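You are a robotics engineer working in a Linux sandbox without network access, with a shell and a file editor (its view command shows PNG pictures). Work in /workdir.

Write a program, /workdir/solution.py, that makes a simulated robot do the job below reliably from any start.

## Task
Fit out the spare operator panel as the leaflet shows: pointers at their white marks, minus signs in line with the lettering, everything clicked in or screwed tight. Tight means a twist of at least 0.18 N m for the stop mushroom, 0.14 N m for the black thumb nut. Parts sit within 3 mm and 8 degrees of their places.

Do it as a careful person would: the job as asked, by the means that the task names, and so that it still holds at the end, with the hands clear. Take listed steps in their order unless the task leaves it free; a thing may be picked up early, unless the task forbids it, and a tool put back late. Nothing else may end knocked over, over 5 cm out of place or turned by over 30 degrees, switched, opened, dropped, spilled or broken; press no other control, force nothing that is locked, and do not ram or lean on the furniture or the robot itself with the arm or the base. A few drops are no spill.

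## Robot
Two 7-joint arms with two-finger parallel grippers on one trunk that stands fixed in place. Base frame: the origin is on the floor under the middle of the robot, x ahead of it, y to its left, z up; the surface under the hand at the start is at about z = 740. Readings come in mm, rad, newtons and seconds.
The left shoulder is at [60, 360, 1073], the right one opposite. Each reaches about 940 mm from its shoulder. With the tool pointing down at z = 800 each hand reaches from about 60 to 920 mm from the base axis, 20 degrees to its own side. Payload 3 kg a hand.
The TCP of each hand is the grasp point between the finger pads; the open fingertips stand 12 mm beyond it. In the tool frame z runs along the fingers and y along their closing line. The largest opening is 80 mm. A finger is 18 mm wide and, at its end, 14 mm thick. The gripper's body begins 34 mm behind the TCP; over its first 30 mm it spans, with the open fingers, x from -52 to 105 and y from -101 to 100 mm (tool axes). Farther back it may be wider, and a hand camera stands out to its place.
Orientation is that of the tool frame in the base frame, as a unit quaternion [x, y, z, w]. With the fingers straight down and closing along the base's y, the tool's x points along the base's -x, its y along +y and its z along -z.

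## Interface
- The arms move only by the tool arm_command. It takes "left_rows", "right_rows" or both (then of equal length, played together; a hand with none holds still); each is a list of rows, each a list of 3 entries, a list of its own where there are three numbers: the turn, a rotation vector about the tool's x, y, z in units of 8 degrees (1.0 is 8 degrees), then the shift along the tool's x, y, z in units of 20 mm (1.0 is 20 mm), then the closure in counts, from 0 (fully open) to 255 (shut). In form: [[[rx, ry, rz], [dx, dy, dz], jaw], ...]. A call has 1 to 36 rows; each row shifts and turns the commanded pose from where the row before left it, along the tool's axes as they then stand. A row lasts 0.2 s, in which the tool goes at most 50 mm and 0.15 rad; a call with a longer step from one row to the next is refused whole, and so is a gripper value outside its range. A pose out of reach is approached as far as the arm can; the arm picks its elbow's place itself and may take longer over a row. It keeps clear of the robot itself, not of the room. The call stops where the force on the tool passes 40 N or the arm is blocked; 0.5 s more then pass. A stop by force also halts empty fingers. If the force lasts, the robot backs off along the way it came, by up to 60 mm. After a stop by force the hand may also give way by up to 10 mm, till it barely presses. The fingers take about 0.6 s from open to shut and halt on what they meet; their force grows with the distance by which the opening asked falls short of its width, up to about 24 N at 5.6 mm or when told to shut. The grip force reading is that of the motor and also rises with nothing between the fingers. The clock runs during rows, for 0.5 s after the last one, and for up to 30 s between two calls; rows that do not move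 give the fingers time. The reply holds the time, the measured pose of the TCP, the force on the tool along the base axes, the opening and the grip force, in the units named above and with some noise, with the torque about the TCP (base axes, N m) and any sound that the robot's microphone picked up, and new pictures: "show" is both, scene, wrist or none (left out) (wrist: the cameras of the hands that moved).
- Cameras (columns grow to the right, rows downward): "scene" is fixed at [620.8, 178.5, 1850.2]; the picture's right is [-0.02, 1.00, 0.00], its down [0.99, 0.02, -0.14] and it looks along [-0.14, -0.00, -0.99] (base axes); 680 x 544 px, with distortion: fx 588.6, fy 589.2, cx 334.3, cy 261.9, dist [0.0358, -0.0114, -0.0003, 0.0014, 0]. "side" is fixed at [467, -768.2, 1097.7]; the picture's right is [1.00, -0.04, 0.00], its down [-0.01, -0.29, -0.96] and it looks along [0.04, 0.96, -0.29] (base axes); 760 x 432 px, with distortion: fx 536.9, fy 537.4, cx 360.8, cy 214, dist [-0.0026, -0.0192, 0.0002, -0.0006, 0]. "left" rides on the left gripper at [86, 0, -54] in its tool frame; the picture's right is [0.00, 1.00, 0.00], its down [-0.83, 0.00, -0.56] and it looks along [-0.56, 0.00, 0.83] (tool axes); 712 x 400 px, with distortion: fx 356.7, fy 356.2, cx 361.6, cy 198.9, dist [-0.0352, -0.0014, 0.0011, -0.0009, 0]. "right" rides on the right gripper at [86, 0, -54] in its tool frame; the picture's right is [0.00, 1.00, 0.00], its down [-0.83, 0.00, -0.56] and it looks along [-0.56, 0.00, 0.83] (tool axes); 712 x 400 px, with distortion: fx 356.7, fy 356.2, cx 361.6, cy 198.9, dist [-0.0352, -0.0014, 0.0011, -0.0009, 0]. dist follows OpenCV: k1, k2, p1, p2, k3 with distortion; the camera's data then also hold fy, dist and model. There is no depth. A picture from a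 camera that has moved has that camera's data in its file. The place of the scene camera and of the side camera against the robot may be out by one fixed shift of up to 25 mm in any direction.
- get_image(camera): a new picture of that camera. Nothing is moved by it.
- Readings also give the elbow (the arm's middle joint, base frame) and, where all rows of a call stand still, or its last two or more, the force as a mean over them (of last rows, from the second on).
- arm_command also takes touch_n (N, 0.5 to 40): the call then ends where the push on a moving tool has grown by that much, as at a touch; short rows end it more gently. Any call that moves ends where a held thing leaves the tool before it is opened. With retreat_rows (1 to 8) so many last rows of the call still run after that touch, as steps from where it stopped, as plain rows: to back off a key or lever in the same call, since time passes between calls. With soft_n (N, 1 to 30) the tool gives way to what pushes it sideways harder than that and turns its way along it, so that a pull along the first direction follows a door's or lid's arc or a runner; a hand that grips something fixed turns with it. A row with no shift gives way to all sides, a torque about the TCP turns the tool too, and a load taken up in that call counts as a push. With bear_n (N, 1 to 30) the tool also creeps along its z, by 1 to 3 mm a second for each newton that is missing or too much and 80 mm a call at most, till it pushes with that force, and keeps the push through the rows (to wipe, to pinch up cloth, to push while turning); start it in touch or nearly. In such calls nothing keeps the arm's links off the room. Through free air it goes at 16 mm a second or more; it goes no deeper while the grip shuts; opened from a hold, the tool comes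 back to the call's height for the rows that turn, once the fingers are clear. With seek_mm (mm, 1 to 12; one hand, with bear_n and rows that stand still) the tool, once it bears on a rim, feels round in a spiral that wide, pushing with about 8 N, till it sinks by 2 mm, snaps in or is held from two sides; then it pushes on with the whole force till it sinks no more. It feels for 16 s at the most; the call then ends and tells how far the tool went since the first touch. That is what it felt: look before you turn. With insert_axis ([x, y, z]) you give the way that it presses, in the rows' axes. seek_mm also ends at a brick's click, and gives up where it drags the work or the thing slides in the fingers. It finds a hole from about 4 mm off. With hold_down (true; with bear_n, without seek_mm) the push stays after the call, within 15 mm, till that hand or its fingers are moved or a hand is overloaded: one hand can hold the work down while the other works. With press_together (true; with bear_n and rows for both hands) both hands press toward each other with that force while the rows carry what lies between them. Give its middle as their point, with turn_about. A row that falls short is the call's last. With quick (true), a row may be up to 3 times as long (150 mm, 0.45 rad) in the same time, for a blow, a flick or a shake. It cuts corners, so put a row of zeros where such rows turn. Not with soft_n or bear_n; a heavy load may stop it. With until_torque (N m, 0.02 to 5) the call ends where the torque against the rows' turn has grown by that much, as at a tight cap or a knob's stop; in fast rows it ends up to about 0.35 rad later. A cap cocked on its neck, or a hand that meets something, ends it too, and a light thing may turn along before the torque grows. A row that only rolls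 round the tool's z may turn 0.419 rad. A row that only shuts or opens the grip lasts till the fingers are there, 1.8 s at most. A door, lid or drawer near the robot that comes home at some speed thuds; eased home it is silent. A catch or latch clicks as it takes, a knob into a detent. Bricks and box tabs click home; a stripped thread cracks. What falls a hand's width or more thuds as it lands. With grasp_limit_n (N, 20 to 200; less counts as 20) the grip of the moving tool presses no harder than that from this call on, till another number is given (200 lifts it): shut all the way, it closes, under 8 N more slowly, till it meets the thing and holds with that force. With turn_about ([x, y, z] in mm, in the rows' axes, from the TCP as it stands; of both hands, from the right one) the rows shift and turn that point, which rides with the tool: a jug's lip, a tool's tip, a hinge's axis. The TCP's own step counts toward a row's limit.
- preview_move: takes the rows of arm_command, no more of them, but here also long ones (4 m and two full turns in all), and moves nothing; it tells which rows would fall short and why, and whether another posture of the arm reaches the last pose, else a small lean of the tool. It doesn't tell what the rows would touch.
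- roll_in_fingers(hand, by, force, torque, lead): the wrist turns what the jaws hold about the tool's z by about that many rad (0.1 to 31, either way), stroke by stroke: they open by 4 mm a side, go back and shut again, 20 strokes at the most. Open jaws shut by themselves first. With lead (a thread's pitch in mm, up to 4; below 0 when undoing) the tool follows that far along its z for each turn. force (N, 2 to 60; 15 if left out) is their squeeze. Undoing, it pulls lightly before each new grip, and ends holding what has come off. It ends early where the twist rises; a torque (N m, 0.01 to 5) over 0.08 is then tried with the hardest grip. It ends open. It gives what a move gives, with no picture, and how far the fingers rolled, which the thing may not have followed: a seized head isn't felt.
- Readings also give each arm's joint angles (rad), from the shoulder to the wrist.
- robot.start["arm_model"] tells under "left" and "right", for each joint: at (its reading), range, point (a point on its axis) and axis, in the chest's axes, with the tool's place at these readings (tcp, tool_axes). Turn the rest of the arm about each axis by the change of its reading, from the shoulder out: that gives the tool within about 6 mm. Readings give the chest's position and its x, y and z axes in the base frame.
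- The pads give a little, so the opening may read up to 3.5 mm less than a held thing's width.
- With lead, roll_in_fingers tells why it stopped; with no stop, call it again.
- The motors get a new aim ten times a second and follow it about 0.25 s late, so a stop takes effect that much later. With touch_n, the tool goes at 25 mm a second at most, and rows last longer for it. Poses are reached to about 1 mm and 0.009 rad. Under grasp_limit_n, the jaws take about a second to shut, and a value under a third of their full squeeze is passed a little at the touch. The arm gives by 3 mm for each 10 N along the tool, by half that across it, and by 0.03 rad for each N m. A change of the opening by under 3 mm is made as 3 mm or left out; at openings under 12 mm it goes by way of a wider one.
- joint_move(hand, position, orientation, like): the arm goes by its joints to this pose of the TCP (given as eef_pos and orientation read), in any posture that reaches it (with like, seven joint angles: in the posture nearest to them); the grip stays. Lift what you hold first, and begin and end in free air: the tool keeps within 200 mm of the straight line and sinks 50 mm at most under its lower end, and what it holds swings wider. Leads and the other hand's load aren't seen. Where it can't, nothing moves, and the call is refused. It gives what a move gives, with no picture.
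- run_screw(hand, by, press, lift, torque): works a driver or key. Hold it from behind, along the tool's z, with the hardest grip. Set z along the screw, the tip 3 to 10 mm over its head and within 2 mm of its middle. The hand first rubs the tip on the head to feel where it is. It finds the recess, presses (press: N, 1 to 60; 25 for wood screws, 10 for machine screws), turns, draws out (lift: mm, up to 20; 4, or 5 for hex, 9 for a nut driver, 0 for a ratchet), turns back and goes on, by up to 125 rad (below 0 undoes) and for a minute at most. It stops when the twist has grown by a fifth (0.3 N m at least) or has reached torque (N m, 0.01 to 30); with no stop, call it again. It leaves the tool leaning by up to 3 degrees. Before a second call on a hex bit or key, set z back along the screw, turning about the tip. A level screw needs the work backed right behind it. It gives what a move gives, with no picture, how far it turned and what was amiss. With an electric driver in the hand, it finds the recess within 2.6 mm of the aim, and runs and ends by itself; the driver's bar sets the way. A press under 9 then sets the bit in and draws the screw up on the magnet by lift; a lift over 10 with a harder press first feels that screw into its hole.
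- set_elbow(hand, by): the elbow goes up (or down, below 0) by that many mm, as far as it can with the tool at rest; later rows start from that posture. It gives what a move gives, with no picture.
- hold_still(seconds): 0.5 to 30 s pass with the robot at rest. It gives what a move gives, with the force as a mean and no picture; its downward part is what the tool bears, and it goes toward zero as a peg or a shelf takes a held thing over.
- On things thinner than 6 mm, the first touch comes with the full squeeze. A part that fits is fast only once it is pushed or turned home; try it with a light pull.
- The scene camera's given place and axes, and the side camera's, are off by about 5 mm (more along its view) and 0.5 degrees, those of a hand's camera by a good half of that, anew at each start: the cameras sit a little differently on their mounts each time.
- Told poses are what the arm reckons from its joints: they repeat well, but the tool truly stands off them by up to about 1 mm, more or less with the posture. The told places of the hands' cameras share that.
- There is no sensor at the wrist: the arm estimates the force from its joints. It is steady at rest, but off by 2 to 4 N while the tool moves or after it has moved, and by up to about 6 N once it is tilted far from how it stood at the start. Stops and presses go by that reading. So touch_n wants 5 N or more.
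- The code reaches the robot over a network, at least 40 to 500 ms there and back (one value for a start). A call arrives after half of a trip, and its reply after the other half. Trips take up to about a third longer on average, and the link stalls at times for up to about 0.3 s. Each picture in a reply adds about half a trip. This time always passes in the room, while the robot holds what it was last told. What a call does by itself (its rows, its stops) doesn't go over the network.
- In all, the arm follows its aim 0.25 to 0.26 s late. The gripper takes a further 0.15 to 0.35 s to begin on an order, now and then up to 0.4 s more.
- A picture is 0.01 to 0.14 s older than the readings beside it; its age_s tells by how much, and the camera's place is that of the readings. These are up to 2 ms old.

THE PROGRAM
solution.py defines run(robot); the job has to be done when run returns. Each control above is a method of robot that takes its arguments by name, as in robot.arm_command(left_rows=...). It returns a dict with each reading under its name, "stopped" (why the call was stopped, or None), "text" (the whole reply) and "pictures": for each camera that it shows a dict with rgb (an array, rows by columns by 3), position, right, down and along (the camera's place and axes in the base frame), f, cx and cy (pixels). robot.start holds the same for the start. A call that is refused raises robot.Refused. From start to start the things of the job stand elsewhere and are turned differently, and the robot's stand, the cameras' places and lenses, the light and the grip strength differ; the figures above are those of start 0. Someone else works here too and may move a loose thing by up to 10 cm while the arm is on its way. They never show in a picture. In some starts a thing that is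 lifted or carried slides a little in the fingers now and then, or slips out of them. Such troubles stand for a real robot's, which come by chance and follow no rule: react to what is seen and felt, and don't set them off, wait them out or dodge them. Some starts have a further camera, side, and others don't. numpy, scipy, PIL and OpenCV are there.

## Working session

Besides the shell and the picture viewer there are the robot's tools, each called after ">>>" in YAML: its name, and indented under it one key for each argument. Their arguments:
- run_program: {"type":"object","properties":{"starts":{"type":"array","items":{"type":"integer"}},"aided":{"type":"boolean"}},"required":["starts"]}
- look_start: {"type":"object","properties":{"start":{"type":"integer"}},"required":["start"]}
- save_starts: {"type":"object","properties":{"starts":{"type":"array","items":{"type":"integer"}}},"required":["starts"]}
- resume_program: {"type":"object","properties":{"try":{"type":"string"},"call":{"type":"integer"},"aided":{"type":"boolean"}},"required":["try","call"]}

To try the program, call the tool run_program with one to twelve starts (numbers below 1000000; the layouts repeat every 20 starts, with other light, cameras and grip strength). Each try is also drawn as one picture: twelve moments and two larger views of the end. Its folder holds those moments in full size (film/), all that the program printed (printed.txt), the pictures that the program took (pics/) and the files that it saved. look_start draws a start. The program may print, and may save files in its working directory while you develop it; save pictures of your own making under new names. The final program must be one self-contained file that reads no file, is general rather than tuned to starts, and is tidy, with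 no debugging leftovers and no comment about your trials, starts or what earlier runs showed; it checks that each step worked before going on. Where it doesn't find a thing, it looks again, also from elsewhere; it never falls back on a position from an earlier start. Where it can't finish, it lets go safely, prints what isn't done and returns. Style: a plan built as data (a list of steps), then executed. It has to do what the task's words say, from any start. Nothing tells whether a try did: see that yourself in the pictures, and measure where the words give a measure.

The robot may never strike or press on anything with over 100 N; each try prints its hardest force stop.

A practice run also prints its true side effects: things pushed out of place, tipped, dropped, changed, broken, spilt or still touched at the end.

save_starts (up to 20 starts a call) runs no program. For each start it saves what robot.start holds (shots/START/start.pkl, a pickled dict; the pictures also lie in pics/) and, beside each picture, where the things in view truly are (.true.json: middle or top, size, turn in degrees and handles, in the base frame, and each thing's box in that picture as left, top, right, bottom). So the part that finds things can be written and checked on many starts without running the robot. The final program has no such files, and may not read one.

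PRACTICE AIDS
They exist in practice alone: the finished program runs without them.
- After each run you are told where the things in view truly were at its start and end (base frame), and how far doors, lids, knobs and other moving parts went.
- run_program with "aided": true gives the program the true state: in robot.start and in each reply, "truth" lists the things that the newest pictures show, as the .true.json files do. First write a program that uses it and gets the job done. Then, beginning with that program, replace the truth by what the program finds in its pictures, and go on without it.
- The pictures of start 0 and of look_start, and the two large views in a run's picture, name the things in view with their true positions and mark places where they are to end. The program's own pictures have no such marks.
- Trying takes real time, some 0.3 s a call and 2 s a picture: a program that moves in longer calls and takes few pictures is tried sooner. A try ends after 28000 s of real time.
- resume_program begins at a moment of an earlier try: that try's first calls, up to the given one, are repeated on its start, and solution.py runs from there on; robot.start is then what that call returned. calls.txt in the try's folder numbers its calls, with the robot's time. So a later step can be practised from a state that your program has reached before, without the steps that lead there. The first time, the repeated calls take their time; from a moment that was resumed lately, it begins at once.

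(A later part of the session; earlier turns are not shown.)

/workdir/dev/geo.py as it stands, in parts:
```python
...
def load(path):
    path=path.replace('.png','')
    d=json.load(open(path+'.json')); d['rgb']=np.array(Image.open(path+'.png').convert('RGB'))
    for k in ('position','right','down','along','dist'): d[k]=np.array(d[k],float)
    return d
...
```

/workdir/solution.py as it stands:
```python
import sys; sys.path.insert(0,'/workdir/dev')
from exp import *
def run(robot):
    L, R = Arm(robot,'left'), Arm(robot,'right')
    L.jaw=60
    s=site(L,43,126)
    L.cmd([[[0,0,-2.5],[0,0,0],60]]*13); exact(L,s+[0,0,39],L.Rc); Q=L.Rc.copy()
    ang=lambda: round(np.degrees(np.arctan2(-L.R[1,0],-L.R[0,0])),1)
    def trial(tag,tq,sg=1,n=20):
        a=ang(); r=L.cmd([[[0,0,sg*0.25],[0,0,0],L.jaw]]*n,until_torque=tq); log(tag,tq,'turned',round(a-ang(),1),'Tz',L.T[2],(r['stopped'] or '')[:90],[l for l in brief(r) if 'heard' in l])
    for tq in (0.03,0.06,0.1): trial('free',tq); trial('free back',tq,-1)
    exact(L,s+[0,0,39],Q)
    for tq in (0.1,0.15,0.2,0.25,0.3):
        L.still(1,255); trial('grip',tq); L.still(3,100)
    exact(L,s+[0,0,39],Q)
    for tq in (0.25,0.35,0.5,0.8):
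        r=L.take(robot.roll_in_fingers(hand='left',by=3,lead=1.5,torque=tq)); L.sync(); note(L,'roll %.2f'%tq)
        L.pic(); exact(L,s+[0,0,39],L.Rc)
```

```bash
cd /workdir/dev; cat p1.py; cat panel0.py; cat cal0.py; cat exp.py; cat geo.py
```

```text
import sys; sys.path.insert(0,'/workdir/dev')
from geo import *
from vis import *
HOLES=[(-60,135,11.75,0),(-60,87,11.75,0),(-60,39,11.75,0),(-60,-9,11.75,0),(53,62,8.7,0),(53,22,8.7,0),(53,-18,8.7,0),(67,-112,7.8,1),(37,-142,7.8,1),(37,-82,7.8,1),(7,-112,7.8,1)]
def flat(view,origin,yaw,us,vs):
    U,V=np.meshgrid(us,vs,indexing='ij')
    P=np.stack([U,V,0*U],-1)@turn([0,0,yaw]).T+origin
    return view.project(P).astype(np.float32)
def find_panel(view,guess,yaws,span,step):
    us=np.arange(-95-span,95+span,step); vs=np.arange(-175-span,175+span,step)
    U,V=np.meshgrid(us[us<95-span]+span,vs[vs<175-span]+span,indexing='ij')
    T=np.zeros(U.shape,np.float32)
    for u,v,r,sq in HOLES:
        d=np.maximum(abs(U-u),abs(V-v)) if sq else np.hypot(U-u,V-v)
        T+=(d<r)/(d<r).sum()-((d>r+1)&(d<r+6))/((d>r+1)&(d<r+6)).sum()
    g=view.rgb.max(2).astype(np.float32); g=np.clip(1-g/(cv2.medianBlur(view.rgb.max(2),61)+4.0),0,0.6).astype(np.float32)/0.6
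    best=(-1,)
    for yaw in yaws:
        S=cv2.matchTemplate(cv2.remap(g,flat(view,guess,yaw,us,vs),None,cv2.INTER_LINEAR),T,cv2.TM_CCORR)/len(HOLES)
        i,j=np.unravel_index(S.argmax(),S.shape)
        if S[i,j]>best[0]: best=(S[i,j],guess+turn([0,0,yaw])@[i*step-span,j*step-span,0],yaw)
    return best
if __name__=='__main__':
    import collections; rel=collections.defaultdict(list); PP=[]
    for s in range(20):
        r=[find_panel(View(load('/workdir/shots/%d/pics/000_%s.png'%(s,c))),np.array([620,50,786.]),[-3,0,3],250,2) for c in ('left','right','scene')]
        b=max(r[:2],key=lambda a:a[0]); PP.append(b[1]); far=[]
        for t in json.load(open('/workdir/shots/%d/pics/000_scene.true.json'%s))['things']:
            d=np.array(t['centre'][:2])-b[1][:2]; gap=np.linalg.norm(np.maximum(abs(d)-[85,165],0)); n=t['name'].split()[-1]; rel[n].append([*d,gap])
            m=min(np.hypot(t['centre'][0]-60,t['centre'][1]-y) for y in (360,-360))
            if m>780: far.append((n,int(m)))
        print(s,[round(float(a[0]),2) for a in r],b[1][:2],b[2],far)
    for k,v in rel.items(): v=np.array(v); print(k,v.min(0).round(),v.max(0).round(),np.sort(v[:,2])[:8].round())
    np.save('/workdir/dev/panels.npy',PP)
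import sys; sys.path.insert(0,'dev')
from geo import *
from scipy.ndimage import map_coordinates
D=pickle.load(open('runs/006_start0/cal.pkl','rb')); x=np.load('dev/cal0.npy')
F={'b0':(-60,135,11.7),'b1':(-60,87,11.7),'b2':(-60,39,11.7),'b3':(-60,-9,11.7),'l0':(53,62,8.7),'l1':(53,22,8.7),'l2':(53,-18,8.7),
 'k0':(67,-112,-7.7),'k1':(37,-142,-7.7),'k2':(37,-82,-7.7),'k3':(7,-112,-7.7)}
for n,(u,v,r) in F.items():
    out=[]
    for i in range(14):
        c=fix(D[i][4],x[:6] if i<7 else x[6:12]); g=c['rgb'].mean(2); z=x[12]+(x[15] if i>6 else 0)
        ctr=np.array([579.5+u,100.3+v])
        if i>6: ctr=ctr-x[13:15]-np.radians(x[16])*(ctr[[1,0]]-[110,600])*[-1,1]
        a=np.arange(48)*np.pi/24; N=np.c_[np.cos(a),np.sin(a)]; B=N*r
        if r<0:
            N=np.repeat([[1,0],[0,1],[-1,0],[0,-1]],9,0); B=N*-r+N[:,::-1]*np.tile(np.linspace(-5,5,9),4)[:,None]
        t=np.arange(3.5,-3.5,-0.1)
        P=ctr+B[:,None]+N[:,None]*t[None,:,None]; uv=proj(c,np.concatenate([P,np.full(P.shape[:2]+(1,),z)],-1))
        if uv.min()<0 or uv[...,0].max()>711 or uv[...,1].max()>399: continue
        pr=map_coordinates(g,[uv[...,1],uv[...,0]],order=1); lv=np.median(pr[:,:10],1)[:,None]
        k=(pr<0.75*lv).argmax(1); d=t[k]
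        A=np.c_[N,np.ones(len(N))]; sol=np.linalg.lstsq(A,d,rcond=None)[0]
        if (d-A@sol).std()<0.25: out.append(sol)
    out=np.array(out); m=np.median(out,0); print(n,len(out),(m+[u,v,abs(r)]).round(2),out.std(0).round(2))
ims=[]
for ctr,cur in [((44,126),[(12,0),(12,10),(11,10),(11,22)]),((-55,-112),[(8,0),(8,10),(4,42)]),((-1,14),[(7,0),(7,2),(3,16)])]:
    row=[]
    for i in (0,1,2,3,5 if ctr[1]>0 else 6):
        c=fix(D[i][4],x[:6]); p=[579.5+ctr[0],100.3+ctr[1],x[12]]
        row.append(zoom(c,np.array(p)+[0,0,cur[-1][1]/2],38,5,[circ(p,r,z,24) for r,z in cur],0.6))
    ims.append(np.hstack(row))
Image.fromarray(np.vstack(ims)).save('/tmp/m.png')
import sys,numpy as np; np.set_printoptions(suppress=True,linewidth=200); sys.path.insert(0,'dev')
from geo import *
from scipy.optimize import least_squares
from scipy.spatial.transform import Rotation as Rot
D=pickle.load(open('runs/006_start0/cal.pkl','rb'))
# feature tracks on the panel top from SIFT on ortho pictures
s=0.3; x0,x1,y0,y1=500,700,-80,300
O=[cv2.cvtColor(ortho(d[4],785,x0,x1,y0,y1,s),cv2.COLOR_RGB2GRAY) for d in D]
ref=O[4]
pts=cv2.goodFeaturesToTrack(cv2.GaussianBlur(ref,(0,0),1.5),150,0.1,15,blockSize=9)[:,0]
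obs=[]
for i,o in enumerate(O):
    for j,(u,v) in enumerate(pts.astype(int)):
        h=22;w=30
        if min(u,v)<h+w or u+h+w>=o.shape[1] or v+h+w>=o.shape[0]: continue
        T=ref[v-h:v+h+1,u-h:u+h+1]
        S=cv2.matchTemplate(o[v-h-w:v+h+w+1,u-h-w:u+h+w+1],T,cv2.TM_CCOEFF_NORMED)
        a,b=np.unravel_index(S.argmax(),S.shape)
        if S[a,b]<0.9 or not(0<a<2*w and 0<b<2*w): continue
        da=(S[a-1,b]-S[a+1,b])/(2*(S[a-1,b]-2*S[a,b]+S[a+1,b])); db=(S[a,b-1]-S[a,b+1])/(2*(S[a,b-1]-2*S[a,b]+S[a,b+1]))
        P=np.array([x1-(v+a+da-w)*s,y1-(u+b+db-w)*s,785])
        obs.append((i,j,*proj(D[i][4],P)))
obs=np.array(obs); print(len(obs),np.bincount(obs[:,0].astype(int)))
def cam(i,h):
    c=dict(D[i][4]); R=D[i][2]; A=axes(c)
    c['position']=c['position']+R@h[:3]
    A=Rot.from_rotvec(np.radians(h[3:6])).as_matrix()@A
    c['right'],c['down'],c['along']=A
    return c
def res(x,full=False):
    W=np.zeros((len(obs),2))
    for i in range(len(D)):
        m=obs[:,0]==i; c=cam(i,x[:6] if i<7 else x[6:12]); W[m]=onz(c,obs[m,2:],x[12]+(x[15] if i>6 else 0))[:,:2]+(x[13:15]+np.radians(x[16])*(onz(c,obs[m,2:],x[12])[:,[1,0]]-[110,600])*[-1,1] if i>6 else 0)
    r=W.copy()
    for j in np.unique(obs[:,1]):
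        m=obs[:,1]==j; r[m]-=np.median(W[m],0) if full else W[m].mean(0)
    return r if full else np.r_[r.ravel(),x[:3]*0.05,x[6:9]*0.05]
x=np.r_[np.zeros(12),785,0,0,0,0]
for it in range(3):
    x=least_squares(res,x,loss='soft_l1',f_scale=0.3).x
    r=res(x,True); e=np.linalg.norm(r,axis=1); print(x.round(2),np.median(e))
    if it==2:
        for i in range(14): print(i,np.median(r[obs[:,0]==i],0).round(2),r[obs[:,0]==i].std(0).round(2))
    rr=r.copy()
    for i in range(14): rr[obs[:,0]==i]-=np.median(r[obs[:,0]==i],0)
    obs=obs[np.linalg.norm(rr,axis=1)<1.2]
np.save('dev/cal0.npy',x)
s=0.2
M=np.median([ortho(cam(i,x[:6]),x[12],x0,x1,y0,y1,s) for i in (0,1,2,3,4)],0).astype(np.uint8)
M=ortho(cam(4,x[:6]),x[12],x0,x1,y0,y1,s)
for X in range(x0,x1,10):
    for Y in range(y0,y1,10): cv2.circle(M,(int((y1-Y)/s),int((x1-X)/s)),1,(255,0,0),-1)
for X in range(x0,x1,20): cv2.putText(M,str(X),(0,int((x1-X)/s)),0,0.45,(255,255,0),1)
for Y in range(y0,y1,20): cv2.putText(M,str(Y),(int((y1-Y)/s)-10,12),0,0.45,(255,255,0),1)
Image.fromarray(M).save('/tmp/m.png')
from base import *
LOG=open('log.txt','w')
def log(*a): print(*a,file=LOG,flush=True)
def note(A,tag):
    b=[l for l in brief(A.r) if 'mean force' not in l]
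    log(tag,'t',A.r['time'],'p',A.p.tolist(),'cz',round(A.pc[2],1),'F',A.F.tolist(),'Tz',A.T[2],'w',A.w,*b)
def site(A,u,v):
    return np.array([579.45+u,100.85+v,786.1]) if A.side=='left' else np.array([581.35,98.5,787.5])+rz(0.2)@[u,v,0]
def exact(A,p,Q):
    A.go(p,Q,still=2)
    e=A.p-p
    if np.abs(e).max()>0.25: A.go(A.pc-e,Q,still=2)
def pick(A,xy,yaw,h,width,lim=200):
    z=(740.2 if A.side=='left' else 741.4)+h
    Q=rz(yaw)@DOWN; op=int(np.clip(255*(1-(width+14)/80),0,255))
    A.go([A.pc[0],A.pc[1],880],jaw=op); A.go([*xy,880],Q)
    exact(A,np.array([*xy,z+30]),Q)
    A.go(A.pc-[0,0,30],step=10,still=2,touch_n=10)
    A.still(1,255,grasp_limit_n=lim); note(A,'grip')
    A.go([A.pc[0],A.pc[1],880])
def hover(A,s,yaw,h):
    Q=rz(yaw)@DOWN
    A.go([s[0],s[1],880],Q); exact(A,s+[0,0,h],Q); A.pic(); note(A,'hover')
def steps(A,s,n,d=1.0,fmax=30):
    out=[]
    for i in range(n):
        r=A.go(A.pc-[0,0,d],still=2)
        snd=[l for l in brief(r) if 'mean force' not in l]
        out.append('%.1f:%.0f,%.0f,%.1f%s'%(A.p[2]-s[2],A.F[0],A.F[1],A.F[2],snd or ''))
        if A.F[2]>fmax or r['stopped']: break
    log(' '.join(out))
def release(A,width):
    A.go(A.p)
    A.still(4,int(255*(1-(width+8)/80))); A.go(A.pc+[0,0,35],still=1,show='wrist'); note(A,'rel')
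import numpy as np, cv2, json, pickle
from PIL import Image
def load(path):
    path=path.replace('.png','')
    d=json.load(open(path+'.json')); d['rgb']=np.array(Image.open(path+'.png').convert('RGB'))
    for k in ('position','right','down','along','dist'): d[k]=np.array(d[k],float)
    return d
def axes(c):
    M=np.array([c['right'],c['down'],c['along']],float); u,_,v=np.linalg.svd(M); return u@v
def proj(c,P):
    P=np.asarray(P,float); q=(P-c['position'])@axes(c).T
    x,y=q[...,0]/q[...,2],q[...,1]/q[...,2]
    k1,k2,p1,p2,k3=c['dist']; r2=x*x+y*y; g=1+k1*r2+k2*r2*r2+k3*r2**3
    return np.stack([c['f']*(x*g+2*p1*x*y+p2*(r2+2*x*x))+c['cx'], c['fy']*(y*g+p1*(r2+2*y*y)+2*p2*x*y)+c['cy']],-1)
def ray(c,uv):
    K=np.array([[c['f'],0,c['cx']],[0,c['fy'],c['cy']],[0,0,1]])
    uv=np.asarray(uv,float)
    n=cv2.undistortPoints(uv.reshape(-1,1,2),K,np.asarray(c['dist'],float)).reshape(uv.shape)
    return np.concatenate([n,np.ones(n.shape[:-1]+(1,))],-1)@axes(c)
def onz(c,uv,z):
    d=ray(c,uv); return c['position']+d*((z-c['position'][2])/d[...,2])[...,None]
def ortho(c,z,x0,x1,y0,y1,s=1.0):
    """picture up = +x, picture left = +y"""
    X,Y=np.meshgrid(np.arange(x1,x0,-s),np.arange(y1,y0,-s),indexing='ij')
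    uv=proj(c,np.stack([X,Y,np.full_like(X,z)],-1)).astype(np.float32)
    return cv2.remap(c['rgb'],uv[...,0],uv[...,1],cv2.INTER_CUBIC)
from scipy.spatial.transform import Rotation as Rot
np.set_printoptions(suppress=True,linewidth=200)
_MOUNT=np.array([[0,1,0],[-0.8267,0,-0.5626],[-0.5626,0,0.8267]])
def fix(c,h):
    c=dict(c); A=axes(c); R=A.T@_MOUNT
    c['position']=c['position']+R@h[:3]
    c['right'],c['down'],c['along']=Rot.from_rotvec(np.radians(h[3:6])).as_matrix()@A
    return c
def load0(path):
    x=np.load('/workdir/dev/cal0.npy')
    return fix(load(path),x[:6] if 'left' in path else x[6:12])
def zoom(c,ctr,half,sc,curves=(),gamma=1.0):
    u,v=proj(c,ctr)
    M=np.array([[-sc,0,(u+half)*sc],[0,-sc,(v+half)*sc]])
    m=cv2.warpAffine(c['rgb'],M,(int(2*half*sc),)*2,flags=cv2.INTER_CUBIC)
    m=(255*(m/255.)**gamma).astype(np.uint8)
    for P in curves:
        for q in proj(c,P)@M[:,:2].T+M[:,2]: cv2.circle(m,(int(round(q[0]*16)),int(round(q[1]*16))),8,(0,255,0),-1,cv2.LINE_AA,4)
    return m
def circ(p,r,z,n=48,R=np.eye(3)):
    a=np.arange(n)*2*np.pi/n
    return np.array(p)+np.stack([r*np.cos(a),r*np.sin(a),np.full(n,z)],-1)@R.T
```

View /workdir/start0/pics/000_scene.png

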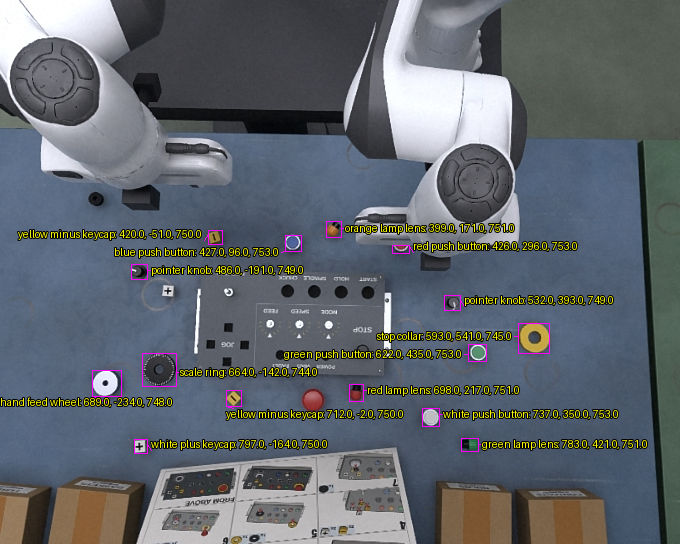

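```bash
cd /workdir; ls runs runs/013_start0 runs/013_start0/pics | head -80; cat shots/0/pics/000_scene.true.json | head -60; cat dev/mont.py dev/crop.py; python -c "
import numpy as np; print(np.load('dev/panels.npy').round())"
```

```text
runs:
002_start0
003_start0
004_start0
005_start0
006_start0
007_start0
008_start0
009_start0
010_start0
011_start0
012_start0
013_start0

runs/013_start0:
calls.txt
film
film.png
log.txt
pics
printed.txt
solution.py

runs/013_start0/pics:
081_left.json
081_left.png
115_left.json
115_left.png
120_left.json
120_left.png
125_left.json
125_left.png
129_left.json
129_left.png
{"time_s": 0.0, "things": [{"name": "stop collar", "centre": [593.0, 541.0, 745.0], "size": [54.0, 54.0, 10.0], "yaw": 73.0, "tilt": 0, "foot_top_z": [740.0, 750.0], "box": [518, 323, 549, 353]}, {"name": "scale ring", "centre": [664.0, -142.0, 744.0], "size": [58.0, 58.0, 9.0], "yaw": 110.0, "tilt": 0, "foot_top_z": [740.0, 749.0], "box": [142, 353, 176, 386]}, {"name": "hand feed wheel", "centre": [689.0, -234.0, 748.0], "size": [46.0, 46.0, 16.0], "yaw": -121.0, "tilt": 0, "foot_top_z": [740.0, 756.0], "box": [92, 370, 121, 396]}, {"name": "green lamp lens", "centre": [783.0, 421.0, 751.0], "size": [22.0, 22.0, 28.0], "yaw": 11.0, "tilt": 94, "foot_top_z": [735.0, 766.0], "box": [461, 438, 478, 451]}, {"name": "orange lamp lens", "centre": [399.0, 171.0, 751.0], "size": [22.0, 22.0, 28.0], "yaw": -114.0, "tilt": 94, "foot_top_z": [735.0, 766.0], "box": [326, 221, 341, 237]}, {"name": "red lamp lens", "centre": [698.0, 217.0, 751.0], "size": [22.0, 22.0, 28.0], "yaw": -86.0, "tilt": 94, "foot_top_z": [735.0, 766.0], "box": [349, 384, 363, 401]}, {"name": "green push button", "centre": [622.0, 435.0, 753.0], "size": [30.0, 30.0, 27.0], "yaw": -144.0, "tilt": 0, "foot_top_z":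 [740.0, 767.0], "box": [468, 344, 486, 361]}, {"name": "red push button", "centre": [426.0, 296.0, 753.0], "size": [30.0, 30.0, 27.0], "yaw": -118.0, "tilt": 0, "foot_top_z": [740.0, 767.0], "box": [392, 245, 409, 253]}, {"name": "white push button", "centre": [737.0, 350.0, 753.0], "size": [30.0, 30.0, 27.0], "yaw": 147.0, "tilt": 0, "foot_top_z": [740.0, 767.0], "box": [422, 408, 439, 426]}, {"name": "blue push button", "centre": [427.0, 96.0, 753.0], "size": [30.0, 30.0, 27.0], "yaw": 86.0, "tilt": 0, "foot_top_z": [740.0, 767.0], "box": [285, 235, 301, 251]}, {"name": "pointer knob", "centre": [313.0, 411.0, 749.0], "size": [28.0, 28.0, 19.0], "yaw": 0.0, "tilt": 0, "foot_top_z": [740.0, 759.0]}, {"name": "pointer knob", "centre": [532.0, 393.0, 749.0], "size": [28.0, 28.0, 19.0], "yaw": -77.0, "tilt": 0, "foot_top_z": [740.0, 759.0], "box": [444, 295, 460, 310]}, {"name": "pointer knob", "centre": [486.0, -191.0, 749.0], "size": [28.0, 28.0, 19.0], "yaw": 162.0, "tilt": 0, "foot_top_z": [740.0, 759.0], "box": [131, 264, 147, 279]}, {"name": "white plus keycap", "centre": [797.0, -164.0, 750.0], "size": [20.0, 20.0, 20.0], "yaw": -85.0, "tilt": 0, "foot_top_z": [740.0, 760.0], "box": [134, 439, 147, 453]}, {"name": "yellow minus keycap", "centre": [420.0, -51.0, 750.0], "size": [20.0, 20.0, 20.0], "yaw": -161.0, "tilt": 0, "foot_top_z": [740.0, 760.0], "box": [208, 230, 222, 244]}, {"name": "yellow minus keycap", "centre": [712.0, -2.0, 750.0], "size": [20.0, 20.0, 20.0], "yaw": 47.0, "tilt": 0, "foot_top_z": [740.0, 760.0], "box": [226, 390, 241, 406]}]}import sys
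from PIL import Image
# usage: mont.py out cols scale files...
out,cols,sc=sys.argv[1],int(sys.argv[2]),float(sys.argv[3])
ims=[Image.open(f).convert('RGB') for f in sys.argv[4:]]
ims=[m.rotate(180) if '_left' in f or '_right' in f else m for m,f in zip(ims,sys.argv[4:])]
w=int(max(m.width for m in ims)*sc);h=int(max(m.height for m in ims)*sc)
W=Image.new('RGB',(w*cols,h*((len(ims)+cols-1)//cols)))
for i,m in enumerate(ims): W.paste(m.resize((int(m.width*sc),int(m.height*sc)),Image.LANCZOS),(w*(i%cols),h*(i//cols)))
W.save(out)
import sys,numpy as np,cv2
from PIL import Image
# crop.py cols x0 y0 x1 y1 scale gamma files
cols=int(sys.argv[1]); x0,y0,x1,y1=map(int,sys.argv[2:6]); sc=float(sys.argv[6]); g=float(sys.argv[7])
ims=[]
for f in sys.argv[8:]:
    m=np.array(Image.open(f).convert('RGB'))[y0:y1,x0:x1][::-1,::-1]
    m=cv2.resize((255*(m/255.)**g).astype(np.uint8),None,fx=sc,fy=sc,interpolation=cv2.INTER_CUBIC if sc>1 else cv2.INTER_AREA)
    cv2.putText(m,f.split('/')[-1][:-4],(3,12),0,0.4,(255,255,0),1); ims.append(m)
while len(ims)%cols: ims.append(ims[0]*0)
Image.fromarray(np.vstack([np.hstack(ims[i:i+cols]) for i in range(0,len(ims),cols)])).save('/tmp/m.png')
[[ 576.  104.  786.]
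 [ 628.    4.  786.]
 [ 634.   48.  786.]
 [ 632.   48.  786.]
 [ 582.  -52.  786.]
 [ 576. -104.  786.]
 [ 628.  -48.  786.]
 [ 576.   52.  786.]
 [ 580.   -4.  786.]
 [ 580.   -2.  786.]
 [ 624.    4.  786.]
 [ 580.    4.  786.]
 [ 580. -102.  786.]
 [ 628.   -2.  786.]
 [ 580.   50.  786.]
 [ 734.   50.  786.]
 [ 576.  -54.  786.]
 [ 630.  -50.  786.]
 [ 628.   48.  786.]
 [ 628.   -8.  786.]]
```

```bash
cd /workdir; python -c "
import pickle,numpy as np
np.set_printoptions(suppress=True,linewidth=200,precision=3)
s=pickle.load(open('shots/0/start.pkl','rb'))
print(s.keys())
import pprint
pprint.pprint(s['arm_model'],width=200)
for i in range(20):
    s=pickle.load(open('shots/%d/start.pkl'%i,'rb')); print(i,s['left_eef_pos'],s['right_eef_pos'],s['left_orientation'],s['chest position'],list(s['pictures']))
D=pickle.load(open('runs/006_start0/cal.pkl','rb'))
for d in D: print(d[0],d[1],d[3])
"
```

```text
dict_keys(['stopped', 'text', 'time', 'left_eef_pos', 'left_orientation', 'left_contact_force', 'left_torque', 'left_width', 'left_finger_force', 'left_joint angles', 'left_elbow', 'right_eef_pos', 'right_orientation', 'right_contact_force', 'right_torque', 'right_width', 'right_finger_force', 'right_joint angles', 'right_elbow', 'chest position', 'chest axes', 'pictures', 'arm_model'])
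{'left': {'at': [0.06493, -0.37978, 0.07261, 2.56598, 0.03281, 0.95539, 0.1131],
          'axis': [[0.0, 0.0, -1.0], [0.0649, 0.9979, 0.0], [0.37, -0.0241, -0.9287], [0.1319, 0.9909, 0.0269], [-0.811, 0.0923, 0.5778], [0.1131, 0.9936, 0.0001], [0.0006, -0.0002, 1.0]],
          'point': [[60.0, 360.0, 0.0], [60.0, 360.0, 0.0], [-56.9, 367.6, 293.5], [19.0, 356.7, 324.0], [377.4, 313.2, 169.4], [377.4, 313.2, 169.4], [464.8, 303.2, 62.4]],
          'range': [[-2.86234, 2.86234], [-1.72788, 1.72788], [-2.86234, 2.86234], [0.10472, 3.03687], [-2.86234, 2.86234], [-0.57596, 3.12414], [-3.64774, 2.07694]],
          'slides': [False, False, False, False, False, False, False],
          'tcp': [464.7, 303.2, -37.6],
          'tool_axes': [[-1.0, 0.0002, 0.0006], [0.0002, 1.0, 0.0002], [-0.0006, 0.0002, -1.0]]},
 'right': {'at': [0.56968, -0.27559, 0.14608, 2.278, 0.04485, 1.13656, 0.6915],
           'axis': [[0.0, 0.0, 1.0], [-0.5394, 0.8421, 0.0], [-0.2292, -0.1468, 0.9622], [-0.6516, 0.7575, -0.0396], [0.6986, 0.5789, -0.4205], [-0.6377, 0.7703, 0.0011], [-0.0005, 0.001, -1.0]],
           'point': [[60.0, -360.0, 0.0], [60.0, -360.0, 0.0], [-12.4, -406.4, 304.1], [47.2, -353.9, 326.3], [339.9, -106.7, 239.6], [339.9, -106.7, 239.6], [407.6, -50.5, 132.6]],
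           'range': [[-2.86234, 2.86234], [-1.72788, 1.72788], [-2.86234, 2.86234], [0.10472, 3.03687], [-2.86234, 2.86234], [-0.57596, 3.12414], [-3.64774, 2.07694]],
           'slides': [False, False, False, False, False, False, False],
           'tcp': [407.6, -50.4, 32.6],
           'tool_axes': [[-1.0, 0.0001, 0.0005], [0.0001, 1.0, 0.001], [-0.0005, 0.001, -1.0]]}}
0 [464.6, 303.2, 1035.3] [407.5, -50.5, 1105.6] [0.0, 1.0, 0.0, 0.0] [-0.1, -0.1, 1073.0] ['scene', 'right', 'left', 'side']
1 [587.4, 281.1, 1079.8] [592.3, -175.8, 1015.1] [-0.001, 1.0, 0.0, 0.0] [0.1, -0.0, 1073.1] ['scene', 'right', 'left', 'side']
2 [473.3, 322.6, 1051.1] [526.3, -139.5, 1014.4] [0.0, 1.0, 0.0, 0.0] [-0.0, 0.0, 1073.1] ['scene', 'right', 'left', 'side']
3 [601.6, 313.8, 1047.8] [571.5, -166.6, 1079.6] [0.0, 1.0, 0.0, -0.001] [-0.1, -0.0, 1073.0] ['scene', 'right', 'left', 'side']
4 [652.6, 246.8, 1068.8] [624.1, -281.7, 1118.2] [0.0, 1.0, 0.0, 0.0] [0.2, -0.1, 1073.1] ['scene', 'right', 'left', 'side']
5 [536.7, 179.1, 1109.0] [493.0, -258.0, 1101.6] [0.002, 1.0, 0.0, 0.0] [0.1, -0.1, 1073.1] ['scene', 'right', 'left', 'side']
6 [491.6, 280.3, 1017.5] [667.5, -165.3, 1061.5] [0.0, 1.0, 0.0, 0.0] [-0.2, 0.0, 1073.1] ['scene', 'right', 'left', 'side']
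7 [497.4, 266.6, 1037.2] [487.9, -184.0, 1046.6] [0.0, 1.0, 0.0, 0.0] [0.1, -0.1, 1073.0] ['scene', 'right', 'left', 'side']
8 [563.6, 273.1, 1086.2] [572.7, -231.0, 1117.9] [0.0, 1.0, 0.0, 0.0] [0.0, 0.1, 1073.1] ['scene', 'right', 'left', 'side']
9 [620.2, 280.6, 1031.7] [595.4, -330.3, 1096.8] [-0.002, 1.0, -0.002, 0.0] [-0.1, -0.3, 1073.2] ['scene', 'right', 'left', 'side']
10 [503.2, 159.6, 1069.8] [655.6, -229.2, 1016.2] [-0.001, 1.0, 0.0, -0.001] [-0.1, 0.1, 1073.0] ['scene', 'right', 'left', 'side']
11 [482.0, 246.1, 1020.8] [634.7, -221.0, 1092.7] [-0.001, 1.0, 0.0, 0.0] [0.0, -0.0, 1072.9] ['scene', 'right', 'left', 'side']
12 [510.4, 186.4, 1027.9] [618.7, -239.3, 1098.2] [0.0, 1.0, 0.0, 0.0] [-0.0, -0.1, 1073.1] ['scene', 'right', 'left', 'side']
13 [548.7, 216.2, 1104.9] [474.3, -289.9, 1092.9] [0.0, 1.0, 0.0, 0.0] [-0.2, 0.2, 1073.0] ['scene', 'right', 'left', 'side']
14 [442.7, 371.5, 1062.0] [677.9, -124.0, 1022.8] [0.0, 1.0, 0.0, 0.0] [0.0, 0.0, 1073.1] ['scene', 'right', 'left', 'side']
15 [526.7, 181.0, 1062.5] [496.9, -245.4, 1016.6] [0.0, 1.0, 0.0, 0.0] [-0.1, 0.2, 1073.0] ['scene', 'right', 'left', 'side']
16 [623.8, 298.8, 1109.5] [548.1, -264.6, 1095.6] [-0.001, 1.0, 0.0, 0.0] [-0.0, -0.1, 1073.0] ['scene', 'right', 'left', 'side']
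17 [617.1, 173.3, 1097.0] [575.1, -295.9, 1046.8] [0.0, 1.0, 0.0, 0.0] [-0.0, -0.1, 1072.8] ['scene', 'right', 'left', 'side']
18 [416.7, 397.4, 1111.6] [635.2, -13.8, 1063.3] [-0.001, 1.0, -0.001, -0.001] [-0.0, -0.0, 1073.0] ['scene', 'right', 'left', 'side']
19 [622.2, 271.1, 1061.3] [507.2, -202.7, 1105.6] [0.0, 1.0, 0.0, 0.001] [0.0, -0.1, 1073.0] ['scene', 'right', 'left', 'side']
left [556.7 110.1 915.7] [ 0.218  0.248  0.25   2.19  -0.093  0.714  0.531]
left [578.  147.6 915.5] [ 0.042  0.265  0.351  2.176 -0.138  0.721 -0.56 ]
left [578.  73. 916.] [ 0.419  0.332  0.091  2.053 -0.038  0.761  1.58 ]
left [614.7 150.7 915.6] [-0.094  0.372  0.471  2.046 -0.239  0.778 -1.398]
left [640.4 109.9 947. ] [0.225 0.782 0.178 1.203 0.086 1.721 0.374]
left [617.3 190.4 862.8] [0.147 0.614 0.133 1.703 0.042 1.255 0.25 ]
left [617.1  30.  862.2] [0.332 0.799 0.197 1.396 0.068 1.347 0.469]
right [558.  109.9 916. ] [ 0.709  0.581  0.056  1.648 -0.038  0.915  0.78 ]
right [579.3  72.2 916.2] [ 0.497  0.565  0.229  1.691 -0.161  0.902 -0.253]
right [579.4 147.1 916. ] [ 0.86   0.717 -0.117  1.421  0.093  1.011  1.773]
right [616.   68.8 915.8] [ 0.342  0.672  0.389  1.553 -0.291  0.97  -1.101]
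right [628.9  90.4 932.1] [ 0.592  1.21   0.204  0.457 -0.105  1.834 -0.211]
right [627.9  91.4 931. ] [ 0.593  1.208  0.202  0.463 -0.103  1.831 -0.195]
right [618.   30.2 862.7] [0.508 0.899 0.058 1.201 0.185 1.417 0.49 ]
```

```bash
mkdir -p /workdir/dev/src; cd /workdir/dev/src
cat > 10_head.py <<'EOF'
"""Fit out the operator panel as its leaflet shows.

Lengths are in mm and angles in degrees unless a name says otherwise. A pose is a pair
(position, rotation matrix) in the base frame. Each arm keeps its own measure of the panel,
since each has its own small errors.
"""
from dataclasses import dataclass, field

import cv2
import numpy as np
from scipy.optimize import least_squares
from scipy.spatial.transform import Rotation

EOF
cat > 20_geometry.py <<'EOF'

# ---------------------------------------------------------------- geometry

UP = np.array([0.0, 0.0, 1.0])
DOWN = np.diag([-1.0, 1.0, -1.0])


def turn(vector):
    return cv2.Rodrigues(np.radians(np.array(vector, float)))[0]


def turn_of(matrix):
    return np.degrees(Rotation.from_matrix(matrix).as_rotvec())


def yawed(angle):
    return turn([0, 0, angle])


def heading(vector):
    return np.degrees(np.arctan2(vector[1], vector[0]))


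def wrapped(angle, period=360):
    return (angle + period / 2) % period - period / 2


def tool_axes(yaw, pitch=0):
    """Fingers down; a positive pitch swings them away from the camera's side."""
    return yawed(yaw) @ turn([0, -pitch, 0]) @ DOWN


def swing(a, b):
    """The shortest turn that takes direction a to direction b."""
    axis = np.cross(a, b)
    size = np.linalg.norm(axis)
    return axis / max(size, 1e-9) * np.degrees(np.arctan2(size, np.dot(a, b)))

EOF
cat > 30_camera.py <<'EOF'

# ---------------------------------------------------------------- hand cameras

CAMERA_AT = np.array([86.0, 0.0, -54.0])
CAMERA_AXES = np.array([[0, 1, 0], [-0.8267, 0, -0.5626], [-0.5626, 0, 0.8267]])


def looking_at(target, distance, yaw, pitch):
    """The tool pose that puts the target in the middle of the hand camera's picture."""
    R = tool_axes(yaw, pitch)
    return target - R @ (CAMERA_AXES[2] * distance + CAMERA_AT), R


class View:
    """A hand camera's picture; mount is the camera's measured shift and turn on the hand."""

    def __init__(self, picture, mount, opening):
        self.picture, self.opening = picture, opening
        self.rgb = picture["rgb"]
        self.size = np.array(self.rgb.shape[1::-1])
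        u, _, v = np.linalg.svd(np.array([picture[k] for k in ("right", "down", "along")], float))
        self.tool_R = (u @ v).T @ CAMERA_AXES
        self.tool_p = np.array(picture["position"], float) - self.tool_R @ CAMERA_AT
        self.eye = self.tool_p + self.tool_R @ (CAMERA_AT + mount[:3])
        self.axes = turn(mount[3:]) @ u @ v
        self.K = np.array([[picture["f"], 0, picture["cx"]], [0, picture["fy"], picture["cy"]], [0, 0, 1]])
        self.dist = np.array(picture["dist"], float)

    def project(self, points):
        q = (np.asarray(points, float) - self.eye) @ self.axes.T
        x, y = (np.clip(q[..., i] / np.maximum(q[..., 2], 1.0), -2, 2) for i in (0, 1))
        k1, k2, p1, p2, k3 = self.dist
        r2 = np.minimum(x * x + y * y, 2.0)
        gain = 1 + r2 * (k1 + r2 * (k2 + r2 * k3))
        x, y = x * gain + 2 * p1 * x * y + p2 * (r2 + 2 * x * x), y * gain + p1 * (r2 + 2 * y * y) + 2 * p2 * x * y
        return np.stack([self.K[0, 0] * x + self.K[0, 2], self.K[1, 1] * y + self.K[1, 2]], -1)

    def on_level(self, pixels, z):
        pixels = np.asarray(pixels, float)
        flat = cv2.undistortPoints(pixels.reshape(-1, 1, 2), self.K, self.dist).reshape(pixels.shape)
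        rays = flat @ self.axes[:2] + self.axes[2]
        return self.eye + rays * ((z - self.eye[2]) / np.minimum(rays[..., 2], -1e-3))[..., None]

    def sample(self, image, points):
        return cv2.remap(image, self.project(points).astype(np.float32), None, cv2.INTER_LINEAR)

    @cached_property
    def hidden(self):
        """The pixels that the fingers cover."""
        mask, y = np.zeros(self.rgb.shape[:2], np.uint8), self.opening / 2
        pad = [(y - 0.5, y + 15, -6.5), (y - 0.5, y + 15, 12.5)]
        shank = [(y + 8, y + 16, -6), (y + 15, y + 28, -22), (y + 15, y + 28, -36)]
        for side, piece in product((1, -1), (pad, shank)):
            corners = np.array([[x, side * y, z] for *ys, z in piece for y in ys for x in (-10, 10)])
            outline = self.project(corners @ self.tool_R.T + self.tool_p).round().astype(np.int32)
            cv2.fillConvexPoly(mask, cv2.convexHull(outline), 1)
        return cv2.dilate(mask, np.ones((5, 5))) > 0

    def shows(self, points, margin=5):
        pixels = self.project(points).round().astype(int)
        inside = ((pixels >= margin) & (pixels < self.size - margin)).all(-1)
        pixels = np.clip(pixels, 0, self.size - 1)
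        return inside & ~self.hidden[pixels[..., 1], pixels[..., 0]]

EOF
cat > 35_panel.py <<'EOF'

# ---------------------------------------------------------------- the panel

def hole_distance(u, v, hole):
    """How far a point of the panel's top lies outside the hole's edge."""
    du, dv, (size, square) = u - hole[0], v - hole[1], hole[2:]
    return (np.maximum(abs(du), abs(dv)) if square else np.hypot(du, dv)) - size


def find_panel(view, level):
    """Match the pattern of the panel's holes anywhere in the picture: score, middle, yaw."""
    step, span = 2, 300
    u, v = np.meshgrid(np.arange(-90, 90, step), np.arange(-170, 170, step), indexing="ij")
    pattern = np.zeros(u.shape, np.float32)
    for hole in HOLES:
        d = hole_distance(u, v, hole)
        inside, around = d < 0, (d > 1) & (d < 6)
        pattern += (inside / inside.sum() - around / around.sum()) / len(HOLES)
    value = view.rgb.max(2)
    dark = np.clip((1 - value / (cv2.medianBlur(value, 61) + 4.0)) / 0.6, 0, 1).astype(np.float32)
    u, v = np.meshgrid(np.arange(-90 - span, 90 + span, step), np.arange(-170 - span, 170 + span, step), indexing="ij")
    middle, matches = view.on_level(view.size / 2, level), []
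    for yaw in range(-30, 31, 3):
        flat = view.sample(dark, np.stack([u, v, 0 * u], -1) @ yawed(yaw).T + middle)
        _, score, _, (j, i) = cv2.minMaxLoc(cv2.matchTemplate(flat, pattern, cv2.TM_CCORR))
        matches.append((score, middle + yawed(yaw) @ [i * step - span, j * step - span, 0], yaw))
    return max(matches, key=lambda match: match[0])


def hole_pixel(view, hole, middle, yaw, reach):
    """The pixel of a hole's middle, from where the top turns dark; None if its edge isn't clean."""
    u, v, size, square = hole
    if square:
        normals = np.repeat([[1, 0], [0, 1], [-1, 0], [0, -1]], 9, 0)
        rim = normals * size + normals[:, ::-1] * np.tile(np.linspace(-4, 4, 9), 4)[:, None]
    else:
        normals = ring(1, 0)[:, :2]
        rim = normals * size
    steps = np.arange(reach, -reach, -0.1)
    grey, centre = view.rgb.mean(2).astype(np.float32), np.array([u, v], float)
    design = np.c_[normals, np.ones(len(normals))]
    for _ in range(3):
        points = (centre + rim[:, None] + normals[:, None] * steps[:, None]) @ yawed(yaw).T[:2] + middle
        if not view.shows(points).all():
            return None
        profiles = view.sample(grey, points)
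        edges = steps[(profiles < 0.72 * np.median(profiles[:, :10])).argmax(1)]
        good = np.ones(len(edges), bool)
        for limit in (2.0, 1.0, 0.5, 0.5):
            solution = np.linalg.lstsq(design[good], edges[good], rcond=None)[0]
            good = abs(edges - design @ solution) < limit
        centre += solution[:2]
    if good.mean() < 0.85 or abs(solution[2]) > 0.8:
        return None
    return view.project(centre @ yawed(yaw).T[:2] + middle)


def calibrate(views, mount, middle, yaw):
    """Fit the camera's mount and the panel's pose to the holes in the views: mount, middle, yaw, misfit."""
    def remounted(x):
        return [View(view.picture, x[:6], view.opening) for view in views]

    def misfits(x, sightings):
        cameras = remounted(x)
        errors = [(cameras[k].on_level(pixel, x[8]) - x[6:9] - yawed(x[9]) @ [*hole[:2], 0])[:2]
                  for k, hole, pixel in sightings]
        return np.r_[np.ravel(errors), x[:3] * 0.1, x[3:6] * 0.5]

    x = np.r_[mount, middle, yaw]
    for reach in (7, 3.5):
        sightings = [(k, hole, hole_pixel(view, hole, x[6:9], x[9], reach))
                     for k, view in enumerate(remounted(x)) for hole in HOLES]
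        sightings = [s for s in sightings if s[2] is not None]
        if len(sightings) < 4 * len(views):
            return mount, middle, yaw, np.inf
        x = least_squares(misfits, x, args=(sightings,), loss="soft_l1", f_scale=0.3).x
    return x[:6], x[6:9], x[9], np.median(abs(misfits(x, sightings)))

EOF
cat > 60_arm.py <<'EOF'

# ---------------------------------------------------------------- the arms

RESTING = np.array([0.2, 0.0, 0.0, 2.1, 0.0, 1.0, 0.0])


class Chain:
    """An arm's joints, to tell ahead which poses it reaches and with how much to spare."""

    def __init__(self, model, chest):
        self.at, self.axes, self.limits = (np.array(model[k], float) for k in ("at", "axis", "range"))
        self.points = np.array(model["point"], float) + chest
        self.tcp, self.tool = np.array(model["tcp"], float) + chest, np.array(model["tool_axes"], float).T
        self.limits[3, 0], self.limits[5, 0] = 0.55, 0.1  # short of a straight elbow and a folded wrist

    def forward(self, joints):
        R, shift, axes, points = np.eye(3), np.zeros(3), [], []
        for axis, point, angle in zip(self.axes, self.points, joints - self.at):
            axes.append(R @ axis)
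            points.append(R @ point + shift)
            R = R @ cv2.Rodrigues(axis * angle)[0]
            shift = points[-1] - R @ point
        return R @ self.tcp + shift, R @ self.tool, np.array(axes), np.array(points)

    def solve(self, p, R):
        """The joint angles for a pose, elbow up, and the least margin (rad) to a joint's end."""
        joints, (low, high) = RESTING.copy(), self.limits.T
        joints[6] = np.radians(heading((self.forward(joints)[1].T @ R)[:, 0])) * np.sign(self.axes[6] @ self.tool[:, 2])
        for _ in range(25):
            at, axes_now, axes, points = self.forward(joints)
            error = np.r_[(p - at) / 300, cv2.Rodrigues(R @ axes_now.T)[0][:, 0]]
            jacobian = np.c_[np.cross(axes, at - points) / 300, axes].T
            pull = -0.3 * joints * [0, 0, 1, 0, 0.3, 0, 0]
            step = pull + jacobian.T @ np.linalg.solve(jacobian @ jacobian.T + 0.002 * np.eye(6), error - jacobian @ pull)
            joints += step / max(1, abs(step).max() / 0.5)
            joints[:6] = np.clip(joints, low, high)[:6]
            if abs(error).max() < 0.003:
                break
        joints[6] = wrapped(joints[6] - self.limits[6].mean(), 2 * np.pi) + self.limits[6].mean()
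        margin = np.minimum(joints - low, high - joints).min()
        return joints, margin if abs(error).max() < 0.01 else -1.0

    def roll_between(self, start, end):
        """How far the tool rolls about its own z when the joints go straight from start to end."""
        axes = [self.forward(joints)[1] for joints in np.linspace(start, end, 8)]
        return sum(turn_of(a.T @ b)[2] for a, b in zip(axes, axes[1:]))


class Arm:
    def __init__(self, robot, side):
        self.robot, self.side, self.sign = robot, side, 1 if side == "left" else -1
        self.chain = Chain(robot.start["arm_model"][side], np.array(robot.start["chest position"], float))
        self.mount, self.panel, self.panel_yaw = np.zeros(6), None, 0.0
        self.jaw = 0
        self.read(robot.start)

    def read(self, reply):
        self.reply = reply
        self.p, self.force, self.joints = (np.array(reply[f"{self.side}_{name}"], float)
                                           for name in ("eef_pos", "contact_force", "joint angles"))
        self.R = Rotation.from_quat(reply[f"{self.side}_orientation"]).as_matrix()
        self.opening = reply[f"{self.side}_width"]
        return reply

    def bearing(self, p):
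        return heading(p - self.chain.points[0])

    def margin(self, p, R):
        return self.chain.solve(p, R)[1]

    def play(self, rows, **options):
        for first in range(0, len(rows), 36):
            self.read(self.robot.arm_command(**{f"{self.side}_rows": rows[first:first + 36]}, **options))
            self.jaw = rows[-1][2]
            if self.reply["stopped"]:
                break
        return self.reply

    def still(self, rows=2):
        return [[[0, 0, 0], [0, 0, 0], self.jaw]] * rows

    def move(self, p, R=None, step=45, rest=0, **options):
        """Go straight to a pose, rolling the way round that the wrist allows."""
        R = self.R if R is None else R
        tilt = swing(UP, self.R.T @ R[:, 2])
        roll = heading((turn(tilt).T @ self.R.T @ R)[:, 0])
        if abs(roll) > 3 or np.linalg.norm(p - self.p) > 150:
            needed = self.chain.roll_between(self.joints, self.chain.solve(p, R)[0])
            roll = needed + wrapped(roll - needed)
        count = int(np.ceil(max(np.linalg.norm(p - self.p) / step, np.hypot(np.linalg.norm(tilt), roll) / 8.2, 1)))
        axes = [self.R @ turn(tilt * t) @ yawed(roll * t) for t in np.linspace(0, 1, count + 1)]
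        rows = [[(turn_of(a.T @ b) / 8).tolist(), (a.T @ (p - self.p) / count / 20).tolist(), self.jaw]
                for a, b in zip(axes, axes[1:])]
        return self.play(rows + self.still(rest), **options)

    def open_to(self, width):
        """Set the opening that the next rows ask for."""
        self.jaw = int(np.clip(255 * (1 - width / 80), 0, 255))

    def look(self):
        return View(self.robot.get_image(camera=self.side)["pictures"][self.side], self.mount, self.opening)

EOF
cat > 15_data.py <<'EOF'
# Holes in the panel's top: u (away from the robot), v (to its left), radius or half side, square.
HOLES = ([(-60, v, 11.75, False) for v in (135, 87, 39, -9)] + [(53, v, 8.7, False) for v in (62, 22, -18)]
         + [(u, v, 7.8, True) for u, v in ((67, -112), (37, -142), (37, -82), (7, -112))])
PANEL_HEIGHT = 46.0


def ring(r, z, corner=None, n=32):
    a = (np.arange(n) + 0.5) * 2 * np.pi / n
    c = np.c_[np.cos(a), np.sin(a)]
    xy = c * r if corner is None else np.sign(c) * (r - corner) + c * corner
    return np.c_[xy, np.full(n, z)]
EOF
sed -i 's/^from dataclasses import dataclass, field$/from dataclasses import dataclass, field\nfrom functools import cached_property\nfrom itertools import product/' 10_head.py
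cat > ../build.sh <<'EOF'
#!/bin/bash
# build.sh [extra]: lib.py = all parts; solution.py = lib + extra
cd /workdir/dev; cat src/*.py > lib.py; cat lib.py $1 > ../solution.py
EOF
chmod +x ../build.sh; ../build.sh; cd ..
cat > t_ik.py <<'EOF'
from lib import *
import pickle,time
np.set_printoptions(suppress=True,linewidth=200,precision=2)
s=pickle.load(open('../shots/0/start.pkl','rb'))
C={k:Chain(s['arm_model'][k],np.array(s['chest position'])) for k in ('left','right')}
print(C['left'].forward(C['left'].at)[:2])
D=pickle.load(open('../runs/006_start0/cal.pkl','rb'))
t=time.time()
for d in D: print(d[0],d[3],*C[d[0]].solve(d[1],d[2]))
print((time.time()-t)/14)
for pitch in (0,10,20,30,40,50):
  for z in (765,820):
    for r in range(700,1000,5):
        if C['left'].solve(np.array([60+r,360,z]),yawed(0)@turn([0,-pitch,0])@yawed(-30)@DOWN)[1]<=0: print(pitch,z,r); break
print([ (y,round(C['left'].solve(np.array([600,360,765.]),tool_axes(y))[1],2)) for y in range(-220,140,10)])
EOF
python t_ik.py
```

```text
(array([ 464.6,  303.1, 1035.4]), array([[-1.,  0., -0.],
       [ 0.,  1.,  0.],
       [ 0.,  0., -1.]]))
left [ 0.22  0.25  0.25  2.19 -0.09  0.71  0.53] [ 0.39  0.24  0.08  2.19 -0.03  0.71  0.49] 0.6096774612326419
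left [ 0.04  0.27  0.35  2.18 -0.14  0.72 -0.56] [ 0.33  0.25  0.06  2.18 -0.02  0.71 -0.64] 0.6138754074620199
left [ 0.42  0.33  0.09  2.05 -0.04  0.76  1.58] [ 0.42  0.33  0.09  2.05 -0.04  0.76  1.58] 0.4997498971050658
left [-0.09  0.37  0.47  2.05 -0.24  0.78 -1.4 ] [ 0.32  0.33  0.05  2.05 -0.02  0.76 -1.54] 0.6603845192461573
left [0.23 0.78 0.18 1.2  0.09 1.72 0.37] [0.3  0.78 0.06 1.2  0.15 1.73 0.33] 0.6501651142384719
left [0.15 0.61 0.13 1.7  0.04 1.25 0.25] [0.24 0.61 0.03 1.7  0.1  1.26 0.21] 1.1180473781829168
left [0.33 0.8  0.2  1.4  0.07 1.35 0.47] [0.39 0.79 0.11 1.4  0.13 1.35 0.43] 0.8461379415577954
right [ 0.71  0.58  0.06  1.65 -0.04  0.92  0.78] [ 0.63  0.59  0.14  1.65 -0.1   0.92  0.81] 0.8172624877349244
right [ 0.5   0.56  0.23  1.69 -0.16  0.9  -0.25] [ 0.57  0.56  0.14  1.69 -0.1   0.9  -0.29] 0.7975961317966601
right [ 0.86  0.72 -0.12  1.42  0.09  1.01  1.77] [ 0.67  0.72  0.14  1.42 -0.1   1.01  1.88] 0.2005369600636393
right [ 0.34  0.67  0.39  1.55 -0.29  0.97 -1.1 ] [ 0.56  0.64  0.12  1.56 -0.09  0.95 -1.21] 0.849632666335886
right [ 0.59  1.21  0.2   0.46 -0.1   1.83 -0.21] [ 0.62  1.17  0.08  0.55  0.01  1.8  -0.24] 0.0
right [ 0.59  1.21  0.2   0.46 -0.1   1.83 -0.2 ] [ 0.63  1.16  0.08  0.55  0.01  1.79 -0.22] 0.0
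right [0.51 0.9  0.06 1.2  0.18 1.42 0.49] [0.47 0.9  0.12 1.2  0.14 1.41 0.51] 0.650077345672069
0.0009755917957850865
0 765 800
0 820 810
10 765 835
10 820 840
20 765 860
20 820 870
30 765 700
30 820 700
40 765 700
40 820 700
50 765 700
50 820 700
[(-220, np.float64(-0.24)), (-210, np.float64(-0.06)), (-200, np.float64(0.11)), (-190, np.float64(0.27)), (-180, np.float64(0.27)), (-170, np.float64(0.27)), (-160, np.float64(0.27)), (-150, np.float64(0.27)), (-140, np.float64(0.27)), (-130, np.float64(0.27)), (-120, np.float64(0.27)), (-110, np.float64(0.27)), (-100, np.float64(0.27)), (-90, np.float64(0.27)), (-80, np.float64(0.27)), (-70, np.float64(0.27)), (-60, np.float64(0.27)), (-50, np.float64(0.27)), (-40, np.float64(0.27)), (-30, np.float64(0.27)), (-20, np.float64(0.27)), (-10, np.float64(0.27)), (0, np.float64(0.27)), (10, np.float64(0.27)), (20, np.float64(0.27)), (30, np.float64(0.27)), (40, np.float64(0.27)), (50, np.float64(0.27)), (60, np.float64(0.27)), (70, np.float64(0.27)), (80, np.float64(0.27)), (90, np.float64(0.27)), (100, np.float64(0.27)), (110, np.float64(0.2)), (120, np.float64(0.03)), (130, np.float64(-0.14))]
```

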